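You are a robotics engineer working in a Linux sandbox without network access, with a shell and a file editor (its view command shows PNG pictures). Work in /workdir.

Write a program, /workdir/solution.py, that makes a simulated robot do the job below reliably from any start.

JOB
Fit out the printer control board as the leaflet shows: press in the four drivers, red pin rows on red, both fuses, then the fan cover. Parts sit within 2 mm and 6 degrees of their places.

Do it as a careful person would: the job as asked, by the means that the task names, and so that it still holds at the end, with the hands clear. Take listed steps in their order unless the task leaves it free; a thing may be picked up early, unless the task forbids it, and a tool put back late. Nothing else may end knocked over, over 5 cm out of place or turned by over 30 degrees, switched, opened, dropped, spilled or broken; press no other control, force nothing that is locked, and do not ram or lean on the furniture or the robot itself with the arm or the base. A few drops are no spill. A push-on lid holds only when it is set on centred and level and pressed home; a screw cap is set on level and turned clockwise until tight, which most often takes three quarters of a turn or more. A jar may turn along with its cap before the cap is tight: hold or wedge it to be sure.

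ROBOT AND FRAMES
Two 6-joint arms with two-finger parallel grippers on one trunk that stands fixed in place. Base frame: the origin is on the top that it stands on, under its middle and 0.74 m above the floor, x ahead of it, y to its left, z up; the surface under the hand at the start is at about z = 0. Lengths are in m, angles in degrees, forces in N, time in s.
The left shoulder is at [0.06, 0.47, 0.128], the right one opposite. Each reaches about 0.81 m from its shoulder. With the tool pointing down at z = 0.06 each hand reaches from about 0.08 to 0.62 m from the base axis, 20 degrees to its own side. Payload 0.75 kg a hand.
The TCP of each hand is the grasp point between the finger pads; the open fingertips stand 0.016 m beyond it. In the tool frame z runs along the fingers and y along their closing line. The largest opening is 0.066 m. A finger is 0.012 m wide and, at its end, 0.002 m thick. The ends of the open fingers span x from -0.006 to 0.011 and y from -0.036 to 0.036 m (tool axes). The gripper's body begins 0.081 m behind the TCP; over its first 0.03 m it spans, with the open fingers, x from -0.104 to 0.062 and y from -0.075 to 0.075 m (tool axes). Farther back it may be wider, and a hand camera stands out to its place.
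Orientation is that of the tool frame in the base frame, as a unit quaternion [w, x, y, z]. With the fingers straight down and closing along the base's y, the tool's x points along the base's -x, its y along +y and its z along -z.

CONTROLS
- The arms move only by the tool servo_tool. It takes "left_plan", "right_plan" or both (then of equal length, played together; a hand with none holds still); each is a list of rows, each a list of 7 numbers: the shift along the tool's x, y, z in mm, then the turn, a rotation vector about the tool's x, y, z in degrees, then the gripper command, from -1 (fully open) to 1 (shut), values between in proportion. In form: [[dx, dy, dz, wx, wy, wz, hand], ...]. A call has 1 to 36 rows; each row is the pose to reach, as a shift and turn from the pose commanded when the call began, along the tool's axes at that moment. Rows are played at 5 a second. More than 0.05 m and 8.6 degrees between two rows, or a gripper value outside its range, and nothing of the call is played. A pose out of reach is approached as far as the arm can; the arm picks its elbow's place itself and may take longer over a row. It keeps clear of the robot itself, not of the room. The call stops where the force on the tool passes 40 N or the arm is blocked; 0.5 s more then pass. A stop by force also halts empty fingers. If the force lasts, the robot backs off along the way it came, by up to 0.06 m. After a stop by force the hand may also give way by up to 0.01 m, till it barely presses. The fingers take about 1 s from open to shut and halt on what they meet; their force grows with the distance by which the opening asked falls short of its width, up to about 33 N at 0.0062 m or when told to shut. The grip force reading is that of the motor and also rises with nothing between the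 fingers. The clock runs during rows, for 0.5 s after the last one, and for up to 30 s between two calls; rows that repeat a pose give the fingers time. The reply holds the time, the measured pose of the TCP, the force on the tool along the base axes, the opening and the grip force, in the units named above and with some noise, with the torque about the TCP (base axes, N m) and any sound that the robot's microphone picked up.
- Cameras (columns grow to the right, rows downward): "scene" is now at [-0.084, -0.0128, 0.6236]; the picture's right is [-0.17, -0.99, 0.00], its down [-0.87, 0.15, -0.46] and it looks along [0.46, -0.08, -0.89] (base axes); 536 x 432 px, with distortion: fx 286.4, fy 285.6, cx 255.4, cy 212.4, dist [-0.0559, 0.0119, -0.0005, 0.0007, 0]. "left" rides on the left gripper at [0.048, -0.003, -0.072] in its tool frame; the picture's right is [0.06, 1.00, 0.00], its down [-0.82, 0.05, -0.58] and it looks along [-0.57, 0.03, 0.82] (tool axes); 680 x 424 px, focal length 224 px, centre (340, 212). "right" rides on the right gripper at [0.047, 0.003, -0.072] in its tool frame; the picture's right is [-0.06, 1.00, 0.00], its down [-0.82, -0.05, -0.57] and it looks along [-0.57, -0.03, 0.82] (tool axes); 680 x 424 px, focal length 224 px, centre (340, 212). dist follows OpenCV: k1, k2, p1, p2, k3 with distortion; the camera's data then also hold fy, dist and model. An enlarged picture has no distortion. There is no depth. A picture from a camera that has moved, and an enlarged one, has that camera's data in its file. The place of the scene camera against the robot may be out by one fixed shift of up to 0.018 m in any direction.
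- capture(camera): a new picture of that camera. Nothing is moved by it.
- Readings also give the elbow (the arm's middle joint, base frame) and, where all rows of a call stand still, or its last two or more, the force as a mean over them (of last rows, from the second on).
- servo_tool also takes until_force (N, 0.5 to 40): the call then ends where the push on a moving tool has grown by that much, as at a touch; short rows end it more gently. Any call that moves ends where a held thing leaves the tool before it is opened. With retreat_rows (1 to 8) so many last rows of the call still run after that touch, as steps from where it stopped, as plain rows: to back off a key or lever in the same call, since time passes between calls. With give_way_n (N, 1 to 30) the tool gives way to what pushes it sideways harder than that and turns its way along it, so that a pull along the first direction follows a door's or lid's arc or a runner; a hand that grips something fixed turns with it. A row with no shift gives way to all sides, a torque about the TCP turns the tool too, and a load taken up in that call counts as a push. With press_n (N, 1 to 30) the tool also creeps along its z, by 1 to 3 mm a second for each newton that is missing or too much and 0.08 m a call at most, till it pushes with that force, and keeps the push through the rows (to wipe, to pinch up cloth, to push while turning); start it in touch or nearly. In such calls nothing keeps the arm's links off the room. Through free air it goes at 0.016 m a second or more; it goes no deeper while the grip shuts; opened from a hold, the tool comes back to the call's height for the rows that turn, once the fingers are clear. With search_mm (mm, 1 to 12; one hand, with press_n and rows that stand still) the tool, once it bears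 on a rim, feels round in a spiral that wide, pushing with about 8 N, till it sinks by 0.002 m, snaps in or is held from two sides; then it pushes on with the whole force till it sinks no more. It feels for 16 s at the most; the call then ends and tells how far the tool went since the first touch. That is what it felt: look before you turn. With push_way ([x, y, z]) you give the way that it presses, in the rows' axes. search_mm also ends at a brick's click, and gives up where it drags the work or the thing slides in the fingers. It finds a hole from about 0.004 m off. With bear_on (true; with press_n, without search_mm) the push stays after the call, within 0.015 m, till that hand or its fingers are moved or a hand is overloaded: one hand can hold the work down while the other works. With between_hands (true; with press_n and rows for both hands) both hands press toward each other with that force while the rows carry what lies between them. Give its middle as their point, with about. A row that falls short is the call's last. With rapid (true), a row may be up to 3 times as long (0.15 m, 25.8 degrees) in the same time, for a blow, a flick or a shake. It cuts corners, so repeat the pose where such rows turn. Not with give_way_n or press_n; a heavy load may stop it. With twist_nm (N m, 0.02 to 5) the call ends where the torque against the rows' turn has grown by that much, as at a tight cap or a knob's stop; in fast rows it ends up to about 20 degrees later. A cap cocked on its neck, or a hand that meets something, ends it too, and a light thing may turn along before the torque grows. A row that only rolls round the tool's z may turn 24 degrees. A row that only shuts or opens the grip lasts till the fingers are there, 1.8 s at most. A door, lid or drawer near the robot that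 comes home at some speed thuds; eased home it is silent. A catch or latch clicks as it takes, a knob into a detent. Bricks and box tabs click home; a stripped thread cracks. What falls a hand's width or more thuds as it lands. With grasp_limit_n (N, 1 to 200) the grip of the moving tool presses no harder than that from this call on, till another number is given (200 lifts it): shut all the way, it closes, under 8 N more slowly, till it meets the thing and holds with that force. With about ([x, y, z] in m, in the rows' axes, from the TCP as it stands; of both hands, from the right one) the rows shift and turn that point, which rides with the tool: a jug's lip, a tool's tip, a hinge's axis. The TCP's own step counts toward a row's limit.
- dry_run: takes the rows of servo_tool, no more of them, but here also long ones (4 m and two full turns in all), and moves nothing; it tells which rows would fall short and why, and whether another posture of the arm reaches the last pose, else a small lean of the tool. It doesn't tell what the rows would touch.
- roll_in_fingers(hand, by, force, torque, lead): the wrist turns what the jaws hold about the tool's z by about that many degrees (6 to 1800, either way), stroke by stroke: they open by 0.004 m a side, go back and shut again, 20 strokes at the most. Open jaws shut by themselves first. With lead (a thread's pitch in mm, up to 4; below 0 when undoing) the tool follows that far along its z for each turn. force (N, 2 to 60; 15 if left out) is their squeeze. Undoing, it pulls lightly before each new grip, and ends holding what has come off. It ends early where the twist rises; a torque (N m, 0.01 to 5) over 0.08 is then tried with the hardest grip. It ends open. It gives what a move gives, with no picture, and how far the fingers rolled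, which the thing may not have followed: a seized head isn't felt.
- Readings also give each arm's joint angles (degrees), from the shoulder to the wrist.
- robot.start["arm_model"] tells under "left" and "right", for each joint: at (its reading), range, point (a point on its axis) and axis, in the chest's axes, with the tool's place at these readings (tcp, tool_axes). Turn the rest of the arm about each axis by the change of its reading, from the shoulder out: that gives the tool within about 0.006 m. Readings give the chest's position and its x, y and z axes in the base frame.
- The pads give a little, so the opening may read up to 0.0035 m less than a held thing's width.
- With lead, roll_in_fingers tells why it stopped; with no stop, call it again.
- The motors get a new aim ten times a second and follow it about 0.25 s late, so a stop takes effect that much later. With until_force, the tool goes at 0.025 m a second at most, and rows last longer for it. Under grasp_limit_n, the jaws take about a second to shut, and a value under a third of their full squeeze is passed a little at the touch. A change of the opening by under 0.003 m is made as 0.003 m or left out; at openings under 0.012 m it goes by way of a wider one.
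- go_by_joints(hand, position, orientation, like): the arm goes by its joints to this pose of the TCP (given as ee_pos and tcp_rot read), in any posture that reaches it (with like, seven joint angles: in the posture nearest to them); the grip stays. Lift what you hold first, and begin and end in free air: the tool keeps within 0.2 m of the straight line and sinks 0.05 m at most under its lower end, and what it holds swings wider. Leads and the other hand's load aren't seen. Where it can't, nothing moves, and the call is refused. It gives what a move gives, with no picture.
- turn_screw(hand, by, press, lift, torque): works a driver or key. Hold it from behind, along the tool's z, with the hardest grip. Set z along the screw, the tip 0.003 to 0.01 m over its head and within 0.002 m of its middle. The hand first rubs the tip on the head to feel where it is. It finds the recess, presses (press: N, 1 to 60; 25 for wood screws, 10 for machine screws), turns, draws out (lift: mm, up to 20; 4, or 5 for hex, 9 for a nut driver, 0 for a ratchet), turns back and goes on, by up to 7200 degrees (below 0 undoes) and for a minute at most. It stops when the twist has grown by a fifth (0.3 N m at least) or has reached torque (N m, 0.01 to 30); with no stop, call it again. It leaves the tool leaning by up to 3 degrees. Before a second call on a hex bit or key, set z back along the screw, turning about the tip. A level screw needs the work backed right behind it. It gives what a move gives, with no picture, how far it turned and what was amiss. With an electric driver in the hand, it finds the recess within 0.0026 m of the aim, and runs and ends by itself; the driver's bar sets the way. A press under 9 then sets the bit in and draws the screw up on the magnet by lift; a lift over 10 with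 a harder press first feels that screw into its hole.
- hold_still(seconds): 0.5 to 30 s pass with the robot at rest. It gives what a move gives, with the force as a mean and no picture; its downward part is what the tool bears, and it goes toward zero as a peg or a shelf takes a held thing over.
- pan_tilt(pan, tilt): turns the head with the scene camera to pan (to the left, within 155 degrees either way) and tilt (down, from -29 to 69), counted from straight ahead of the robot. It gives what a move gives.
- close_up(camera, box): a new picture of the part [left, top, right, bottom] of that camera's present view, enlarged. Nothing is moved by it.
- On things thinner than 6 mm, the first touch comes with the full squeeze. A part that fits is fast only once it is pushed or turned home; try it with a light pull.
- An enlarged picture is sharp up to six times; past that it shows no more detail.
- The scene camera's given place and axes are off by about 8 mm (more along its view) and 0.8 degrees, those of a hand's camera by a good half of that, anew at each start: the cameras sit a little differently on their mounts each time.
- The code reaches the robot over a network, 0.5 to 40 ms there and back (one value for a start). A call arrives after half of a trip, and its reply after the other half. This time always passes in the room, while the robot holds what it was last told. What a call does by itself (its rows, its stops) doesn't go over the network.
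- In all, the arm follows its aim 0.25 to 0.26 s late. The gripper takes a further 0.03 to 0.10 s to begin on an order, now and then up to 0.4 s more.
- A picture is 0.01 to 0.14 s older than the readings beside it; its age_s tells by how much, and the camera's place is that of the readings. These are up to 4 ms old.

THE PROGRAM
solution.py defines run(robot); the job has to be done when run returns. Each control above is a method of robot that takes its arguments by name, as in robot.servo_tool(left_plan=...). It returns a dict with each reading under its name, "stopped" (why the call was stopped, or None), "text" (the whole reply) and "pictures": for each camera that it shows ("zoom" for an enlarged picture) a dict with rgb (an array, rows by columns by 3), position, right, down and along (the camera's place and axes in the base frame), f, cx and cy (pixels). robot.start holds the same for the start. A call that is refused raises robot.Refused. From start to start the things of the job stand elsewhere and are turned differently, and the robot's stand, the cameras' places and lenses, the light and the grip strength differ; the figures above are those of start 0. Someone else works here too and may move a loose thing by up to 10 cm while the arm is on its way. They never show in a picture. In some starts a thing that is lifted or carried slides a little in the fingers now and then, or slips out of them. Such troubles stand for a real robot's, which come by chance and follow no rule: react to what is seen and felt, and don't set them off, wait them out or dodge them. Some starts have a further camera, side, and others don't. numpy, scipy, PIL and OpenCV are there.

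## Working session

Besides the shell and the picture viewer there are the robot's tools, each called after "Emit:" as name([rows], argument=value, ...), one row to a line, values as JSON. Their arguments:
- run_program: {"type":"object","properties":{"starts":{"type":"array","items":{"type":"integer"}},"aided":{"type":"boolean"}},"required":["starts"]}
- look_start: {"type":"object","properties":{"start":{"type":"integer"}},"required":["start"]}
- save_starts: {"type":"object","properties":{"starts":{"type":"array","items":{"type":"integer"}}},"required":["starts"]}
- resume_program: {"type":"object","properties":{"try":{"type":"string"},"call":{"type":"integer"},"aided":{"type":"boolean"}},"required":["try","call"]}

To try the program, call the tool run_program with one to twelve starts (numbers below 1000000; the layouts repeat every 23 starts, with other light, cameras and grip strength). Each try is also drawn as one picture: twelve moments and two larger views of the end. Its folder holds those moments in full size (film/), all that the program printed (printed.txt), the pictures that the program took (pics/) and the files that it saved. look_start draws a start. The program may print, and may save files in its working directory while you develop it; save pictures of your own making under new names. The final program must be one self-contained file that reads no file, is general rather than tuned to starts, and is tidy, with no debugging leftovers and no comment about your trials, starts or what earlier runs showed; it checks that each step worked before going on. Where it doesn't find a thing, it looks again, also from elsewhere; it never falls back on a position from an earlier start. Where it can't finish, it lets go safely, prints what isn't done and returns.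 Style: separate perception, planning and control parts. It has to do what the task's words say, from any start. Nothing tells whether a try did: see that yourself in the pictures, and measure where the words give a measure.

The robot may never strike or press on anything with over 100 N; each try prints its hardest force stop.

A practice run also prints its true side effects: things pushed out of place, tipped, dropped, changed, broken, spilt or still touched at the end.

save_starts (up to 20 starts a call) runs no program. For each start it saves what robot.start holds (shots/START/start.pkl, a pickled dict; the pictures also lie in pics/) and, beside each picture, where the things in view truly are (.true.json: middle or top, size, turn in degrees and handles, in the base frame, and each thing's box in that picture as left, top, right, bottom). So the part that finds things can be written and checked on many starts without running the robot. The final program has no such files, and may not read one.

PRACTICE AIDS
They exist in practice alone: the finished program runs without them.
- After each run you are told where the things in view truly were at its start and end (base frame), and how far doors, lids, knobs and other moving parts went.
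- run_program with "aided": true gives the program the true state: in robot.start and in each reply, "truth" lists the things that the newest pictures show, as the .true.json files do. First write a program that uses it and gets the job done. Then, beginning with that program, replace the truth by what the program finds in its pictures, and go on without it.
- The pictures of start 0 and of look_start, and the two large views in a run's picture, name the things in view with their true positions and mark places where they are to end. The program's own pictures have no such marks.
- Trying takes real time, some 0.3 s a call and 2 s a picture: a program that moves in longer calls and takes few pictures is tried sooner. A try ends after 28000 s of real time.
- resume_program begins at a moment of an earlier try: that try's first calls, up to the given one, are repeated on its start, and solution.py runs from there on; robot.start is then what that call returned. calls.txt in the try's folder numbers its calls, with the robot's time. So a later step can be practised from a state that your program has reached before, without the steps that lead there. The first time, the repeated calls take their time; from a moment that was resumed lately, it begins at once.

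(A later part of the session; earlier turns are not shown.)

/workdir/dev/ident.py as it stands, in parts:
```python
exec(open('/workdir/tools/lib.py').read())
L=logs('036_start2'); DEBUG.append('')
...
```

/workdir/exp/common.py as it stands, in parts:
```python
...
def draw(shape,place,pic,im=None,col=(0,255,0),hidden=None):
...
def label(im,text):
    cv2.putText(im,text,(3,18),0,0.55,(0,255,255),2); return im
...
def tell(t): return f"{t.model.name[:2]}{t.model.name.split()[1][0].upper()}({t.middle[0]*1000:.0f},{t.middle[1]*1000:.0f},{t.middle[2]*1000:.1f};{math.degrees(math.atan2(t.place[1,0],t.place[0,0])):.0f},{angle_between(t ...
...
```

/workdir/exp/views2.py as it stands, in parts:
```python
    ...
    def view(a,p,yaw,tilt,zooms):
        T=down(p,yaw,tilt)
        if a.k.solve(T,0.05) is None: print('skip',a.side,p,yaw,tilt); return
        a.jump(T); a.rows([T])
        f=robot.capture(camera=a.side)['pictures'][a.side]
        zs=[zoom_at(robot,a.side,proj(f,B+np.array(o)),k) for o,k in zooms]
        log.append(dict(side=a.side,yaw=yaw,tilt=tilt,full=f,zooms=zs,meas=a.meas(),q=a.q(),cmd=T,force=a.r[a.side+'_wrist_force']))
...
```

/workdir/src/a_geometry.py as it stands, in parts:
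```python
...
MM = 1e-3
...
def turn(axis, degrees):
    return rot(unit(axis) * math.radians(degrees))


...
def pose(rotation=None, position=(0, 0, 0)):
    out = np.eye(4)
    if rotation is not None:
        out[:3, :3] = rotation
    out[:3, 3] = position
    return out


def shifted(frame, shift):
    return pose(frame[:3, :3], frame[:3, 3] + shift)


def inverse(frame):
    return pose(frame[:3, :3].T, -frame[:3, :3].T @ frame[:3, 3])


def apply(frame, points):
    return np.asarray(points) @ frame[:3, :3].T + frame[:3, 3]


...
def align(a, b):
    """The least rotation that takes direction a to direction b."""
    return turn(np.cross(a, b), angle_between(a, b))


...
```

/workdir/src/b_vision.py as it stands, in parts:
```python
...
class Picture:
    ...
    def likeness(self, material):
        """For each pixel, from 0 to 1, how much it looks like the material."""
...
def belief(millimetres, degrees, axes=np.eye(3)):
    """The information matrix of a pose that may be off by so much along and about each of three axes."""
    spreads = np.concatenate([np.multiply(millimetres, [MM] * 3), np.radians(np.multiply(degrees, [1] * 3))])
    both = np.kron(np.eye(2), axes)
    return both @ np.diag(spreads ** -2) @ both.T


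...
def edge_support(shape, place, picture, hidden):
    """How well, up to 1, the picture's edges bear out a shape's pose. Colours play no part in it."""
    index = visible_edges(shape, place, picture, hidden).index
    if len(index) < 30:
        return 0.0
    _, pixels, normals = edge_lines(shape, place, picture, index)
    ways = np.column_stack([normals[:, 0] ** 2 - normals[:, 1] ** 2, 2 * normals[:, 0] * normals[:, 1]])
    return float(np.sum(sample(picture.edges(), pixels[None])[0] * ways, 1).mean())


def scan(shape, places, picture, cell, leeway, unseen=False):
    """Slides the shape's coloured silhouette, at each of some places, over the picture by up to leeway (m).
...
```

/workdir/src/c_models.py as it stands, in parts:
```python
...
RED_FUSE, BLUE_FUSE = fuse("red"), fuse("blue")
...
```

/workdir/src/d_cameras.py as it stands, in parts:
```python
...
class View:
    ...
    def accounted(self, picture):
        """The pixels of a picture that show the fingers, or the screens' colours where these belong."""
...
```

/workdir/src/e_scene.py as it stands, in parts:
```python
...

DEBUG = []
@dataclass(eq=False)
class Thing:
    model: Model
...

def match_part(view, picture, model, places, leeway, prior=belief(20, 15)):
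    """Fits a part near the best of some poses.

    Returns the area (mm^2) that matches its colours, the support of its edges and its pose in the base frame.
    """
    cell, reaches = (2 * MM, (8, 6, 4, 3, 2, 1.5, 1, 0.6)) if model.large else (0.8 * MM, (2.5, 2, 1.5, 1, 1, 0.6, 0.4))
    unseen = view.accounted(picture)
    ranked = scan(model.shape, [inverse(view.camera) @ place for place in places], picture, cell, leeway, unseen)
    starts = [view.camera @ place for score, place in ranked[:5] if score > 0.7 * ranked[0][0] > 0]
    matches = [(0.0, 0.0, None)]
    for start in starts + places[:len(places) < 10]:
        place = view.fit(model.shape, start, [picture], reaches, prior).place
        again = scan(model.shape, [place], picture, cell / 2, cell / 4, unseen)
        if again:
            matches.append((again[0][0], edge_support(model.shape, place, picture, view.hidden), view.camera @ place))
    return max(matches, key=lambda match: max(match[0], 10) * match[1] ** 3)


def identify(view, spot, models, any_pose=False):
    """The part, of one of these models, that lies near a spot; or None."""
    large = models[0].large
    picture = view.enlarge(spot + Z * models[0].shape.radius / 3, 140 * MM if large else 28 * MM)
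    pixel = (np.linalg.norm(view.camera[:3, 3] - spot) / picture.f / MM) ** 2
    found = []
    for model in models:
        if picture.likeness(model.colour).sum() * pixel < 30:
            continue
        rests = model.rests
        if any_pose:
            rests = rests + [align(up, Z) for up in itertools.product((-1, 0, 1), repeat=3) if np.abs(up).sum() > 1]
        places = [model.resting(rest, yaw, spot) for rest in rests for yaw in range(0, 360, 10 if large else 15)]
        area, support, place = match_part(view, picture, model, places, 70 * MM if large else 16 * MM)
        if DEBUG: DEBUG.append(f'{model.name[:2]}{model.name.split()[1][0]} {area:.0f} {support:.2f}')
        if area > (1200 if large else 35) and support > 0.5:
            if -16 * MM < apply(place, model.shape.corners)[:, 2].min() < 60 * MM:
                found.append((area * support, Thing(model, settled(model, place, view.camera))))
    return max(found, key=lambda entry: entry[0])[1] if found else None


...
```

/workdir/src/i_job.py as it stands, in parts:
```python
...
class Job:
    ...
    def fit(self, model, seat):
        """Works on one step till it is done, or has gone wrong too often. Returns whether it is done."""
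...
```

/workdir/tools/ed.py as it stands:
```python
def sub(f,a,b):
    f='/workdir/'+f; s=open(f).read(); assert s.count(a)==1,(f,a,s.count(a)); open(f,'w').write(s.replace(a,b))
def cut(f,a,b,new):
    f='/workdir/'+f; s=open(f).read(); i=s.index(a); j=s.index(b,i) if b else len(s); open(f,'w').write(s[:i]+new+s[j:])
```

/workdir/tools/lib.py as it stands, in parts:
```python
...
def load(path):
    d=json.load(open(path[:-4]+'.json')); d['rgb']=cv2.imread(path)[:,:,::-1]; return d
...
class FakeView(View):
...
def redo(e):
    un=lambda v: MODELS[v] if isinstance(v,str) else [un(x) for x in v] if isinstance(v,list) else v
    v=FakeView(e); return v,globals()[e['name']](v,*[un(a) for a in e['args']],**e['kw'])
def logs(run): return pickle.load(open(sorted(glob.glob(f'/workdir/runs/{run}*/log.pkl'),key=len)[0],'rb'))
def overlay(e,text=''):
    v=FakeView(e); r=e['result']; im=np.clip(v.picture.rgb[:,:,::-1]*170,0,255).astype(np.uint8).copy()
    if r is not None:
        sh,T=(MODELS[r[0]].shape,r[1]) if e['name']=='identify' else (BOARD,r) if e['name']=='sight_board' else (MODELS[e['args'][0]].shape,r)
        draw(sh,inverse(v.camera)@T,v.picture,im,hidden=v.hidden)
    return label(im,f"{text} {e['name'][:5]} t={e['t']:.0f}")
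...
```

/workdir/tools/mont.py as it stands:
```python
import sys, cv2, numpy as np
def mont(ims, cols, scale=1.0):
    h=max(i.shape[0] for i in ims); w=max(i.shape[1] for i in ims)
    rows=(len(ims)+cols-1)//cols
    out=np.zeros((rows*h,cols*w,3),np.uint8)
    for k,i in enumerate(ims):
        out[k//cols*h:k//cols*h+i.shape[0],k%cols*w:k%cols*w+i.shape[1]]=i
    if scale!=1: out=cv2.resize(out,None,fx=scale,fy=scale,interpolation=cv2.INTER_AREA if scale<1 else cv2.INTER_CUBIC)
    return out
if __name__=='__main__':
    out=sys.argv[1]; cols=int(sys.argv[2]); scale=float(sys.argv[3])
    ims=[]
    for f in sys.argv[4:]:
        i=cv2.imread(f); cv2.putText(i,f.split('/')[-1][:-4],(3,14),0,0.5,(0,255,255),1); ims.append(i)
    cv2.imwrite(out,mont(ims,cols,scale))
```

```bash
cd /workdir && cat > tools/lagm.py <<'EOF'
import pickle,sys,numpy as np
np.set_printoptions(precision=2,suppress=True,linewidth=200)
M=[m for m in pickle.load(open(f'/workdir/runs/{sys.argv[1]}/moves.pkl','rb')) if m[1]==sys.argv[2]]
for a,b in list(zip(M,M[1:])):
    if float(sys.argv[3])<a[0]<float(sys.argv[4]):
        d=np.degrees(a[3]-b[4]) if b[4] is not None else np.zeros(6)
        print(a[0],a[2],(a[7]*1000).round(),np.degrees(a[3]).round(),d,a[5],a[9] or '')
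EOF
python3 tools/lagm.py 039_start1 left 0 130;  python3 tools/lagm.py 039_start1 left 850 960; grep TRAVEL runs/039_start7/notes.txt runs/039_start10/notes.txt | cut -c1-150
```

```text
3.9 1 [289.  24. 264.] [-63.  41.  20.   0. 120. -63.] [ 0.04  1.54 -0.75 -0.02  0.67  0.01] [-2.8  4.1 -2.5] 
4.8 2 [289.  24. 264.] [-63.  41.  20.   0. 120. -63.] [ 0.03  1.54 -0.75 -0.02  0.68  0.  ] [-1.8  4.1 -2. ] 
10.0 15 [270. 420. 197.] [-13. -27. 122.  -0.  85. -13.] [-0.12  1.31  0.34 -0.07 -0.32 -0.23] [ 6.  -1.   2.3] 
50.5 15 [290.  30. 201.] [-62.  30.  52.  -0.  98.  28.] [ 0.26  0.44  0.09  0.01  0.48 -0.08] [ 0.8 -0.1  1.5] 
53.4 9 [159. 200. 121.] [-67.   3. 109.  -5.  86.  -7.] [ 0.11  1.71 -0.12  0.09  0.31  0.36] [ 2.9 -7.8  0.1] 
55.4 5 [200. 279. 120.] [-54.  -6. 120.  -1.  85.   4.] [-0.45  1.77 -0.26 -0.13  0.14 -0.41] [ 3.9 -7.3  0.3] 
59.0 13 [310.  49. 119.] [-50.  12. 103. -36.  42.  59.] [-0.22  0.2   0.63  0.69  0.34 -0.65] [-4.8  5.6 -0.8] 
63.8 19 [221. -31. 114.] [-83.  32.  72.  33.  76.  87.] [ 0.2   0.12  1.05 -0.56 -0.38 -0.09] [ 1.1 11.7 -1.8] 
69.1 21 [294. -13. 142.] [-64.  30.  62.   0.  78. -21.] [-0.11  2.9   0.42 -0.01  0.3   0.17] [ 0.2  0.9 -3.3] 
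72.1 10 [239. -28. 124.] [-80.  31.  69.  27.  76. -87.] [ 0.17  0.35  0.02 -0.42  0.09  0.49] [ 0.2 -2.3  3.9] 
75.7 13 [359.  26. 121.] [-44.  37.  60. -33.  83. -87.] [-0.13  0.6   0.25  0.54  0.06  0.01] [-10.5   9.5  -3.3] 
78.7 9 [304.  66. 107.] [ -47.    9.  111.  -49.   36. -107.] [ 0.03  2.15 -0.18  0.51  0.46 -0.26] [ 6.5 -6.9 -1.4] 
86.2 32 [290. 119. 189.] [-58.  18.  74.   2.  96.  31.] [ 0.07  0.39  0.53 -0.02 -0.13 -0.41] [-5.3  9.3 -3.5] 
89.4 8 [291. 262. 190.] [-45.  -4. 103.   4.  88.  43.] [ 0.17  1.88 -0.11 -0.16  0.32  0.11] [ 5.7 -6.9  3.2] 
95.1 17 [399. 120. 189.] [-42.  33.  49. -10. 105. -45.] [-0.14  0.46  0.58  0.15  0.1   0.12] [-11.6   9.4  -5.8] 
98.6 7 [299. 119. 189.] [-46.  24.  67. -22. 105. -50.] [ 0.07  2.58 -0.05  0.08 -0.    0.09] [10.1 -9.4  2.2] 
102.3 10 [170. -19. 190.] [-67.  37.  45. -27. 106. -73.] [ 0.23  0.04  1.21  0.32 -0.32  0.5 ] [-5.6 13.8 -4.8] 
107.5 19 [271. 421. 198.] [-12. -27. 122.  -3.  85. -13.] [ 0.12  1.4   0.13 -0.23 -0.23  0.18] [ 7.2 -2.7  2.3] 
902.5 17 [423. 206.  67.] [-40.  29.  81.   8.  80.  46.] [ 0.33  0.27  0.74 -0.21  0.21  0.06] [-7.7  6.2 -0.2] 
906.5 17 [463. 243.  63.] [-24.  38.  67. -12.  93. -25.] [-0.19  0.48  0.65  0.17 -0.33  0.16] [-11.7   4.6  -0.7] 
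910.5 17 [364. 201.  67.] [-45.  22.  92.   7.  77.  40.] [ 0.26  2.36 -0.02 -0.13  0.3   0.  ] [ 7.9 -7.7 -1. ] 
914.6 17 [404. 238.  64.] [-28.  28.  84. -13.  85. -27.] [-0.28  0.16  0.82  0.31 -0.41  0.29] [-6.3  4.3 -0.8] 
919.0 19 [425. 411.  67.] [-16.  12. 108.  13.  65.  65.] [-0.09  0.09 -0.16 -0.07  0.36  0.07] [ 1.6 -0.9  3.6] 
921.6 10 [214. 416.  80.] [-33. -25. 146.  10.  68.  49.] [-0.11 -2.67 -1.38 -0.78  3.85  0.61] [ 7.1 -3.1 -0.5] 
924.7 11 [421. 388.  83.] [-19.  10. 107.  11.  68.  63.] [-0.1  -2.7   0.22 -1.04  1.54  0.75] [ 0.9 -0.3  3.1] 
928.8 17 [377. 423.  81.] [ -9. -11. 135.   2.  36. 165.] [ 0.06 -3.39 -0.72 -1.55  3.58  1.39] [ 1.3 -1.1  4.4] 
932.8 17 [375. 340.  86.] [-28.   6. 111.  10.  69.  54.] [ 0.22 -2.69  0.3  -0.88  1.9   0.89] [-6.6  3.6 -1. ] 
937.5 18 [330. 375.  82.] [-24. -18. 140.   9.  38. 146.] [-0.11 -3.93 -0.94 -2.14  3.83  1.97] [-0.1 -0.8  4.7] 
944.8 31 [47. 65. 84.] [-81.  15. 101. -24.  67. -74.] [-0.44 -2.01 -1.51  1.12  2.2  -1.98] [ 0.4 -1.   2.1] 
949.3 19 [265. 419. 216.] [-12. -29. 120.  -4.  88. -14.] [-0.09 -0.45 -2.05 -0.81  2.56 -0.42] [ 5.7 -2.7  2.6] 
runs/039_start7/notes.txt:TRAVEL OFF (0.004064603621066029, 0.33122341109533776) [ 0.29 -0.27  0.19]
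runs/039_start7/notes.txt:TRAVEL OFF (0.004047582945843523, 0.2329489427354962) [ 0.29 -0.4   0.19]
runs/039_start7/notes.txt:TRAVEL OFF (0.004937235675414366, 0.222855956461389) [ 0.17 -0.14  0.19]
runs/039_start7/notes.txt:TRAVEL OFF (0.004602926346462928, 0.10825829951817931) [ 0.27 -0.42  0.2 ]
runs/039_start7/notes.txt:TRAVEL OFF (0.004144531303019627, 0.1837733107692156) [ 0.29 -0.4   0.19]
runs/039_start7/notes.txt:TRAVEL OFF (0.0041925669560537795, 0.27062885483580457) [ 0.39 -0.13  0.06]
runs/039_start7/notes.txt:TRAVEL OFF (0.005211620882445369, 0.14153481789658676) [0.33 0.02 0.12]
runs/039_start10/notes.txt:TRAVEL OFF (0.004714593354907406, 0.8123664801082034) [ 0.13 -0.1   0.06]
runs/039_start10/notes.txt:TRAVEL OFF (0.009206087404094485, 1.0230414535186367) [ 0.34 -0.03  0.12]
```

```bash
cd /workdir && python3 - <<'EOF'
exec(open('/workdir/tools/lib.py').read())
L=logs('039_start1'); ims=[]
for i,e in enumerate(L):
    if e['name']=='track' and e['args'][0]=='red fuse' and e['t']<830 or e['name']=='identify' and e['result'] and e['result'][0]=='red fuse':
        v=FakeView(e); r=e['result']; T=r[1] if e['name']=='identify' else r
        print(i,e['t'],T is not None and (tell(Thing(RED_FUSE,T)),round(edge_support(RED_FUSE.shape,inverse(v.camera)@T,v.picture,v.hidden),2)))
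        ims.append(overlay(e,str(i)))
for i,e in enumerate(L):
    if e['name']=='identify' and 830<e['t']<1000 and np.linalg.norm(e['args'][0][:2]-[0.304,0.015])<0.02: ims.append(overlay(e,str(i)))
cv2.imwrite('v/a.png',mont(ims[:9],3,0.6))
EOF
```

```text
20 95.1 ('reF(330,-124,2.2;71,87)', 0.43)
49 712.3 ('reF(331,-124,4.8;-105,94)', 0.63)
50 726.1 ('reF(332,-123,3.1;21,82)', 0.59)
51 740.4 ('reF(331,-125,5.3;-10,88)', 0.59)
52 823.4 False
```

View /workdir/v/a.png

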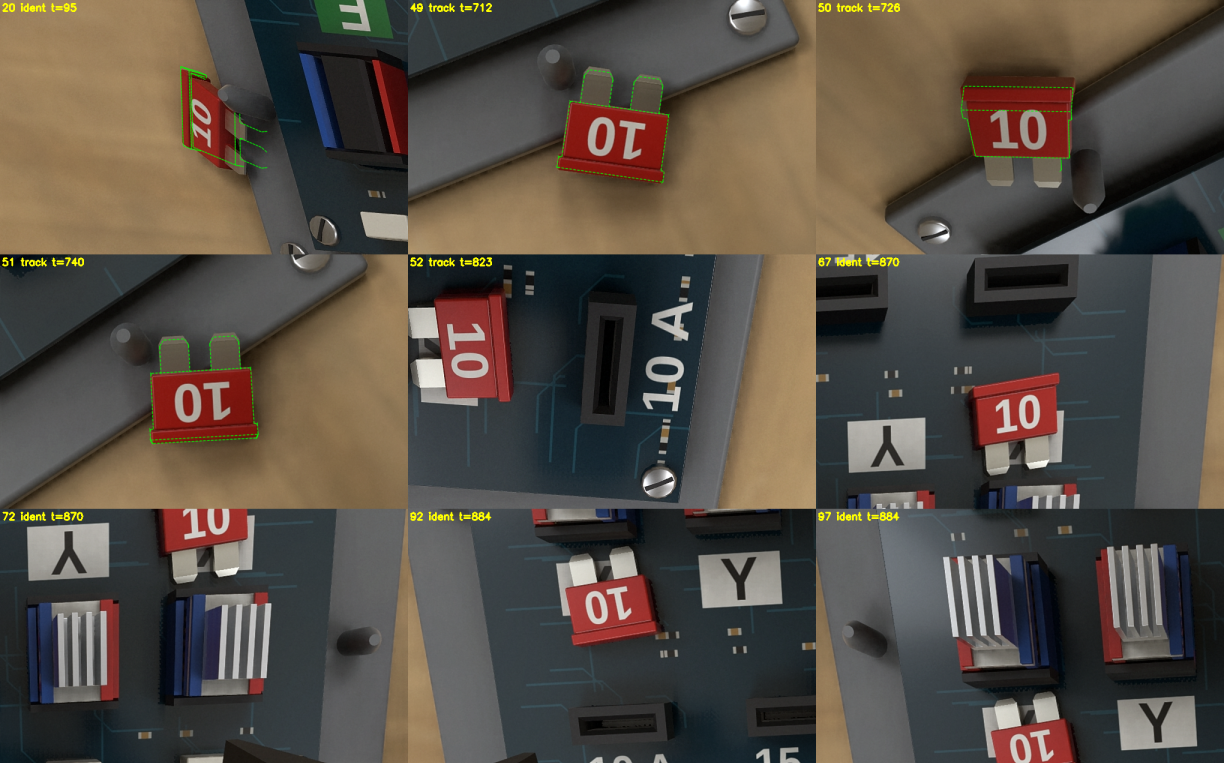

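```bash
cd /workdir && sed -n '112,124p' src/d_cameras.py; cat > dev/ident.py <<'EOF'
exec(open('/workdir/tools/lib.py').read())
DEBUG.append(''); ims=[]
_mp=match_part
def match_part(view,picture,*a,**k):
    r=_mp(view,picture,*a,**k)
    if r[2] is not None:
        im=draw(a[0].shape,inverse(view.camera)@r[2],picture,hidden=view.hidden); ims.append(label(im,f'{r[0]:.0f} {r[1]:.2f} '+tell(Thing(a[0],r[2]))))
    return r
for run,idx in (('039_start1',(67,92)),('036_start2',(67,92,166))):
    L=logs(run)
    for i in idx:
        e=L[i]; del DEBUG[1:]; t=time.time(); v,r=redo(e); print(i,round(e['t']),e['args'][0]*1000,DEBUG,r and tell(r),round(time.time()-t,1))
cv2.imwrite('v/a.png',mont(ims[:12],3,0.6))
EOF
python3 dev/ident.py
```

```text
    def accounted(self, picture):
        """The pixels of a picture that show the fingers, or the screens' colours where these belong."""
        mask = self.outline(self.fingers, 0, picture)
        for shape, place in self.screens[1:]:
            for colour in set(shape.materials) - {"dark", "metal"}:
                blocks = apply(self.tool @ place, shape.blocks[np.array(shape.materials) == colour])
                mask |= self.outline(blocks, 3, picture) & (picture.likeness(colour) > 0.5)
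        return mask

    @property
    def fingers(self):
        return apply(self.tool, self.screens[0][0].corners)

67 870 [291.47  16.07  12.  ] ['', 'ref 192 0.37'] None 0.4
92 884 [291.47  16.07  12.  ] ['', 'ref 186 0.34'] None 0.4
67 914 [271.78 -12.03  12.  ] ['', 'blf 147 0.17'] None 0.4
92 933 [271.78 -12.03  12.  ] ['', 'blf 163 0.22'] None 0.4
166 1126 [271.78 -12.03  12.  ] ['', 'blf 175 0.30'] None 0.4
```

View /workdir/v/a.png

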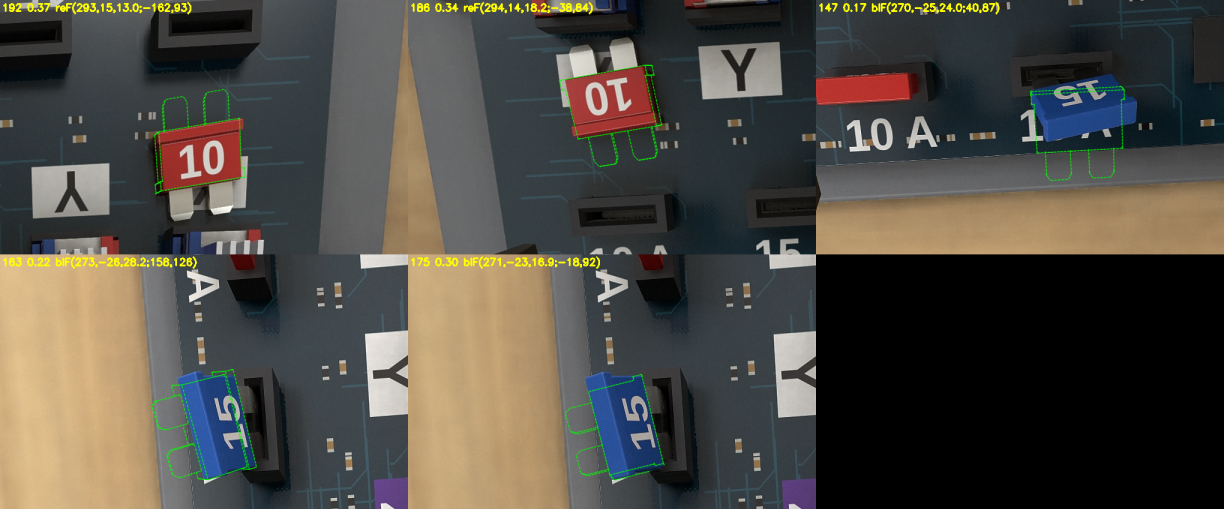

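```bash
cd /workdir && python3 - <<'EOF'
exec(open('/workdir/tools/ed.py').read())
sub('src/b_vision.py','''    """How well, up to 1, the picture's edges bear out a shape's pose. Colours play no part in it."""''','''    """How well, up to 1, the picture's edges bear out a shape's pose, and at how many points. Colours play no part."""''')
sub('src/b_vision.py','''    if len(index) < 30:
        return 0.0
''','''    if len(index) < 30:
        return 0.0, 0
''')
sub('src/b_vision.py','''ways, 1).mean())
''','''ways, 1).mean()), len(index)
''')
cut('src/e_scene.py','    starts = [view.camera @ place for score','def identify','''    starts = [view.camera @ place for score, place in ranked[:5 + len(places) // 12] if score > 0.6 * ranked[0][0] > 0]

    def match(start):
        place = view.fit(model.shape, start, [picture], reaches, prior).place
        area = max([score for score, _ in scan(model.shape, [place], picture, cell / 2, cell / 4, unseen)], default=0.0)
        support, count = edge_support(model.shape, place, picture, view.hidden)
        return max(area, 10) * support ** 3 * count ** 0.5, area, support, view.camera @ place

    matches = [(0.0, 0.0, 0.0, None)] + [match(start) for start in starts + places[:len(places) < 10]]
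    for _, _, _, place in sorted(matches[1:], key=lambda entry: -entry[0])[:3 * thorough]:
        middle = apply(place, model.shape.middle)
        matches += [match(pose(turn(axis, 16), middle) @ shifted(place, -middle)) for axis in (X, -X, Y, -Y)]
    return max(matches, key=lambda entry: entry[0])[1:]


''')
sub('src/e_scene.py','leeway, prior=belief(20, 15)):\n    """Fits a part near the best of some poses.','leeway, prior=belief(20, 15), thorough=False):\n    """Fits a part near the best of some poses; if thorough, also tilted from the best fits.')
sub('src/e_scene.py','''        if picture.likeness(model.colour).sum() * pixel < 30:''','''        if picture.likeness(model.colour)[~view.accounted(picture)].sum() * pixel < 30:''')
sub('src/e_scene.py','''            rests = rests + [align(up, Z) for up in itertools.product((-1, 0, 1), repeat=3) if np.abs(up).sum() > 1]
''','''            rests = rests + [align(up, Z) for up in EVERY_WAY if up[0] > -0.1 or not model.symmetric]
''')
sub('src/e_scene.py','70 * MM if large else 16 * MM)','70 * MM if large else 16 * MM,\n                                          thorough=any_pose)')
sub('src/e_scene.py','''

DEBUG = []''','''EVERY_WAY = [turn(Z, 137.5 * i) @ [math.sqrt(1 - z * z), 0, z] for i, z in enumerate(np.linspace(-0.98, 0.98, 60))]


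DEBUG = []''')
EOF
grep -n "edge_support" src/*.py; grep -n "def align" -A8 src/a_geometry.py; python3 dev/ident.py
```

```text
src/b_vision.py:251:def edge_support(shape, place, picture, hidden):
src/e_scene.py:87:        support, count = edge_support(model.shape, place, picture, view.hidden)
78:def align(a, b):
79-    """The least rotation that takes direction a to direction b."""
80-    return turn(np.cross(a, b), angle_between(a, b))
81-
82-
83-def axes_from(y, z):
84-    """Right-handed axes with this z, and y as near to the given one as may be."""
85-    z = unit(z)
86-    x = unit(np.cross(y, z))
67 870 [291.47  16.07  12.  ] ['', 'ref 142 0.82'] reF(300,16,11.6;-17,89) 2.8
92 884 [291.47  16.07  12.  ] ['', 'ref 148 0.83'] reF(301,17,12.3;-160,87) 2.8
67 914 [271.78 -12.03  12.  ] ['', 'blf 114 0.68'] blF(278,-24,24.8;-3,35) 2.8
92 933 [271.78 -12.03  12.  ] ['', 'blf 145 0.85'] blF(278,-24,24.7;-2,35) 3.0
166 1126 [271.78 -12.03  12.  ] ['', 'blf 146 0.86'] blF(278,-24,24.7;-2,35) 2.8
```

View /workdir/v/a.png

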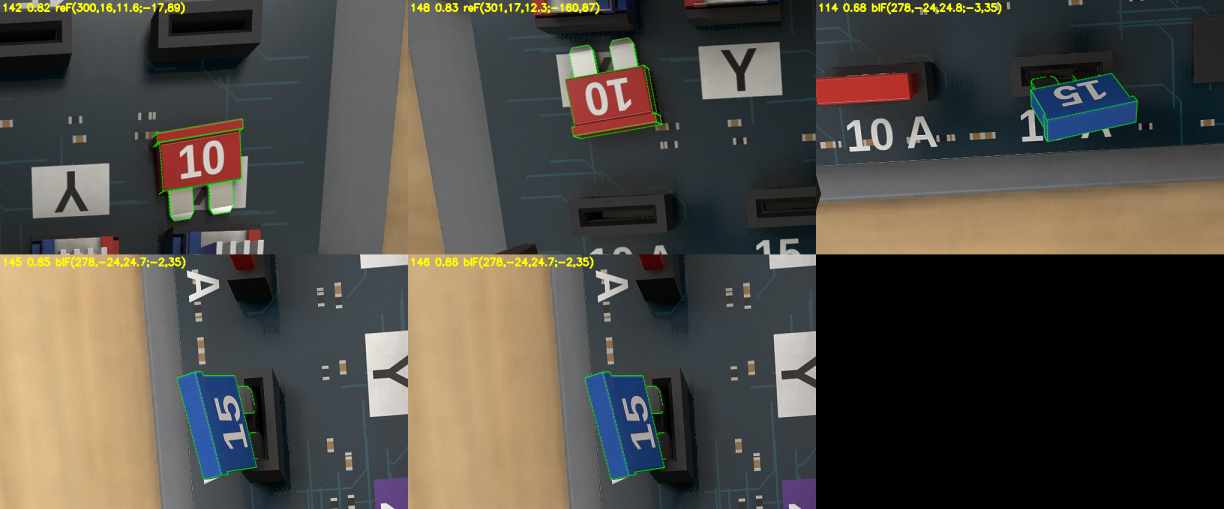

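```bash
cd /workdir && wc -l src/*.py && cat src/h_control.py
```

```text
   161 src/a_geometry.py
   296 src/b_vision.py
   165 src/c_models.py
   204 src/d_cameras.py
   318 src/e_scene.py
   268 src/f_planning.py
   218 src/h_control.py
   410 src/i_job.py
  2040 total


# ======================================================================================
# Control: moves of a soft arm with friction in its joints
# ======================================================================================

def quaternion(frame):
    return np.roll(Rotation.from_matrix(frame[:3, :3]).as_quat(), 1).tolist()


class Arm:
    """One arm and its gripper. Poses are true ones: the joint readings with their calibrated offsets."""

    STIFFNESS = np.array([43.0, 265.0, 227.0, 14.0, 37.0, 10.0])      # N m per radian
    JITTER = np.radians([0.06, 0.10, 0.15, 0.09, 0.15, 0.13])         # scatter of a joint after a move
    SHOULDER = np.array([0, 1, 0, 0, 0, 0])
    WIDEST = 66 * MM

    def __init__(self, robot, side):
        self.robot, self.side = robot, side
        self.outward = 1 if side == "left" else -1
        self.kinematics = Kinematics(robot.start["arm_model"][side], np.array(robot.start["chest position"]))
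        self.offsets = np.zeros(6)
        self.bias = np.zeros((2, 6))
        self.elbow_room = 0.075       # how far outward of the shoulder the upper arm may lean
        self.command = -1.0
        self.aim = None
        self.shunned = []             # tool poses at which something went wrong
        self.snaps = 0                # how often a part was heard to snap home
        self.take(robot.start)

    def take(self, reply):
        """Keeps the readings of a reply."""
        self.reply = reply
        self.snaps += "snap" in (reply.get("heard") or "")
        w, x, y, z = reply[self.side + "_tcp_rot"]
        self.read_tool = pose(Rotation.from_quat([x, y, z, w]).as_matrix(), reply[self.side + "_ee_pos"])
        self.q = self.kinematics.refine(self.kinematics.from_reading(reply[self.side + "_joint angles"]),
                                        self.read_tool)
        self.opening = reply[self.side + "_opening"]
        self.force = np.array(reply[self.side + "_wrist_force"])

    @property
    def tool(self):
        return self.kinematics.forward(self.q + self.offsets)

    def overhang(self, q):
        """How much farther outward than is safe the top of the upper arm leans."""
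        return self.outward * self.kinematics.upper * np.sin(q[..., 1]) * np.sin(q[..., 0]) - self.elbow_room

    def reach(self, tools):
        """Joint angles for tool poses and the room (radians) left to the joints' limits and to the wall."""
        q, room = self.kinematics.solve(tools)
        return q - self.offsets, np.minimum(room, 0.1 - 6 * self.overhang(q))

    def joints_for(self, tool):
        q, room = self.kinematics.solve(tool)
        if room < -0.04:
            raise Interrupted("a pose is out of reach")
        return q - self.offsets

    def lag(self, q, directions):
        """How far each joint comes to rest from its aim after moving in a direction (0: at ease, mid-band)."""
        tool, points, axes = self.kinematics.chain(q)
        load = sum(np.sum(np.cross(point - points, -weight * Z) * axes, 1) * (np.arange(6) < joints)
                   for point, weight, joints in ((points[2], 8.6, 2), (points[3], 8.2, 3), (tool[:3, 3], 4.2, 6)))
        middle = np.array([0.02, 0.15, 0.32, -0.02, 0.05, 0.0]) + load * [0, 0.16, 0, 0.5, 0.2, 0]
        half = np.array([0.17, 0.77, 0.50, 0.21, 0.32, 0.16]) + np.abs(load) * [0, 0.06, 0, 0, 0, 0]
        learnt = np.where(directions > 0, self.bias[0], np.where(directions < 0, self.bias[1], self.bias.mean(0)))
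        return np.radians(middle - directions * half) + learnt

    def learn(self, target, directions):
        """Slowly adapts the friction model to joints that came to rest near a target."""
        miss = np.clip(self.q - target, -0.004, 0.004)
        self.bias = np.clip(self.bias + 0.08 * miss * [directions > 0, directions < 0], -0.012, 0.012)

    def synchronise(self):
        """Makes the commanded pose known again. The hand has to be in free air."""
        aim = self.q - self.lag(self.q, np.zeros(6))
        tool = self.kinematics.forward(aim)
        self.take(self.robot.go_by_joints(hand=self.side, position=tool[:3, 3].tolist(), orientation=quaternion(tool),
                                          like=self.kinematics.to_reading(aim)))
        self.aim = aim

    def servo(self, rows):
        """Plays rows. Returns why their end was not reached, or None."""
        self.take(self.robot.servo_tool(**{self.side + "_plan": rows}))
        short = re.search(rf"out of reach[^:]*: row [\d, ]*\b{len(rows)} \(.*", self.reply["text"])
        return self.reply["stopped"] or short and short[0]

    def play(self, aims):
        """Sends joint aims as rows, with rows put in between where they lie too far apart."""
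        if self.aim is None:
            self.synchronise()
        dense = [self.aim]
        for aim in aims:
            speeds = [self.kinematics.jacobian(q) @ (aim - dense[-1]) for q in np.linspace(dense[-1], aim, 5)]
            distance, angle = np.linalg.norm(np.reshape(speeds, (5, 2, 3)), axis=2).max(0)
            count = int(max(distance / 0.04, angle / 0.13, np.abs(aim - dense[-1]).max() / 0.16)) + 1
            dense += list(np.linspace(dense[-1], aim, count + 1)[1:])
        for first in range(1, len(dense), 36):
            origin = inverse(self.kinematics.forward(self.aim))
            steps = [origin @ self.kinematics.forward(aim) for aim in dense[first:first + 36]]
            stopped = self.servo([[*(step[:3, 3] / MM).tolist(), *np.degrees(rotvec(step)).tolist(), self.command]
                                  for step in steps])
            self.aim = dense[first + len(steps) - 1]
            if stopped:
                self.shunned.append(self.tool)
                self.recover()
                raise Interrupted(f"the {self.side} arm stopped: {stopped}")

    def recover(self):
        """After a stop, rises clear of what was touched."""
        up = self.read_tool[2, :3]
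        for _ in range(3):
            height = self.read_tool[2, 3]
            self.servo([[*(up * rise).tolist(), 0, 0, 0, self.command] for rise in (10, 20, 35, 50)])
            if self.read_tool[2, 3] > height + 15 * MM:
                break
        self.aim = None
        self.synchronise()

    def follow(self, targets):
        """Goes through joint targets, with each joint's aim led by its friction."""
        aims, resting, directions = [], self.q, np.zeros(6)
        for target in targets:
            driven = np.abs(target - resting) > 0.7 * self.JITTER
            directions = np.where(driven, np.sign(target - resting), directions)
            if not aims:
                aims.append(resting - self.lag(resting, 0.8 * directions))
            resting = np.where(driven, target, resting)
            aims.append(resting - self.lag(resting, directions))
        self.play(aims + aims[-1:])
        self.learn(resting, directions)

    def line(self, goal, step=8 * MM):
        start = self.tool
        distance, angle = gap(start, goal)
        count = int(max(distance / step, angle / 5)) + 1
        self.follow([self.joints_for(blend(start, goal, (i + 1) / count)) for i in range(count)])

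    def swung(self, q, point, height):
        """These joint angles with the shoulder turned so that a point of the tool is at a height."""
        for _ in range(2):
            spot = apply(self.kinematics.forward(q + self.offsets), point)
            q = q + self.SHOULDER * (spot[2] - height) / np.linalg.norm((spot - self.kinematics.shoulder)[:2])
        return q

    def nudge(self, target, extra=0.0):
        """Drives only the joints whose target differs from their angle; the rest are left at ease."""
        directions = np.sign(target - self.q)
        self.play([target - self.lag(target, directions) + directions * extra])

    def hover(self, goal, point, rise, step=8 * MM):
        """Goes straight to where a swing of the shoulder alone lowers a point of the tool by rise to the goal."""
        q = self.swung(self.joints_for(goal), point, apply(goal, point)[2] + rise)
        self.line(self.kinematics.forward(q + self.offsets), step)

    def line_up(self, goal, point, tolerance, turn_tolerance=0.6, tries=7):
        """From a hover, nudges as few joints as will do until that swing would meet the goal. Returns the miss.

        Every move scatters a little, while a joint that is left at ease stays where it is.
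        """
        wanted = apply(goal, point)
        weights = 1 / np.array([tolerance] * 3 + [math.radians(turn_tolerance)] * 3)
        extra = -0.6 * self.JITTER
        for remaining in range(tries, -1, -1):
            tool, points, axes = self.kinematics.chain(self.swung(self.q, point, wanted[2]) + self.offsets)
            spot = apply(tool, point)
            miss = weights * np.concatenate([wanted - spot, rotvec(goal @ inverse(tool))])
            if max(np.linalg.norm(miss[:3]), np.abs(miss[3:]).max()) < 1 or not remaining:
                return float(np.linalg.norm(wanted - spot))
            jacobian = weights[:, None] * np.vstack([np.cross(axes, spot - points).T, axes.T])
            scatter = np.sum((jacobian * self.JITTER) ** 2, axis=0) * (1 - self.SHOULDER)
            choices = []
            for chosen in list(itertools.product((0, 1), repeat=5))[1:]:
                used = np.insert(chosen, 1, 1)
                change = np.linalg.lstsq(jacobian * used, miss, rcond=1e-6)[0] * used
                choices.append((np.sum((jacobian @ change - miss) ** 2) + 0.4 * scatter @ used, change))
            before = self.q
            target = before + min(choices, key=lambda choice: choice[0])[1] * (1 - self.SHOULDER)
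            if apply(self.kinematics.forward(target + self.offsets), point)[2] < wanted[2] + 0.5 * MM:
                target = self.swung(target, point, wanted[2] + 2 * MM)
            self.nudge(target, extra)
            stuck = np.abs(self.q - before) < 0.4 * np.abs(target - before)
            extra = np.where(stuck, extra + 0.5 * self.JITTER, -0.6 * self.JITTER)

    def height(self, point):
        return apply(self.tool, point)[2]

    def feel_down(self, point, height, step=2 * MM, patience=1.0):
        """Sinks a point, with the shoulder alone, till it is at a height or is held up by more than friction."""
        q, level = self.q, self.height(point)
        radius = np.linalg.norm((apply(self.tool, point) - self.kinematics.shoulder)[:2])
        slack, margin = 0.005 * radius, patience * max(0.0055 * radius, 2.2 * MM)
        while height + 0.4 * MM < (before := self.height(point)) < level + slack + margin:
            level -= np.clip(before - height, 1 * MM, max(step, 0.004 * radius))
            target = self.swung(q, point, level)
            self.play([target - self.lag(target, self.SHOULDER)])
            if before - self.height(point) > 0.7 * step:
                slack = max(self.height(point) - level, 0.002 * radius)

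    def relax(self):
        """Puts each joint's aim where the joint neither creeps nor is easily jogged."""
        self.play([self.q - self.lag(self.q, np.zeros(6))])

    def grip(self, opening):
        """Opens the fingers to a width; 0 shuts them with the full squeeze."""
        self.relax()
        self.command = float(np.clip(1 - 2 * opening / self.WIDEST, -1, 1))
        self.play([self.aim, self.aim])

    def lean(self, q, point, force, rows=1):
        """Aims so that, resting at q, a point of the tool bears down with a force."""
        tool, points, axes = self.kinematics.chain(q + self.offsets)
        torques = np.cross(axes, apply(tool, point) - points) @ (-force * Z)
        aim = q + torques / self.STIFFNESS - self.lag(q, np.clip(torques / self.STIFFNESS / 0.004, -1, 1))
        self.play(list(np.linspace(self.aim, aim, rows + 1)[1:]))
```

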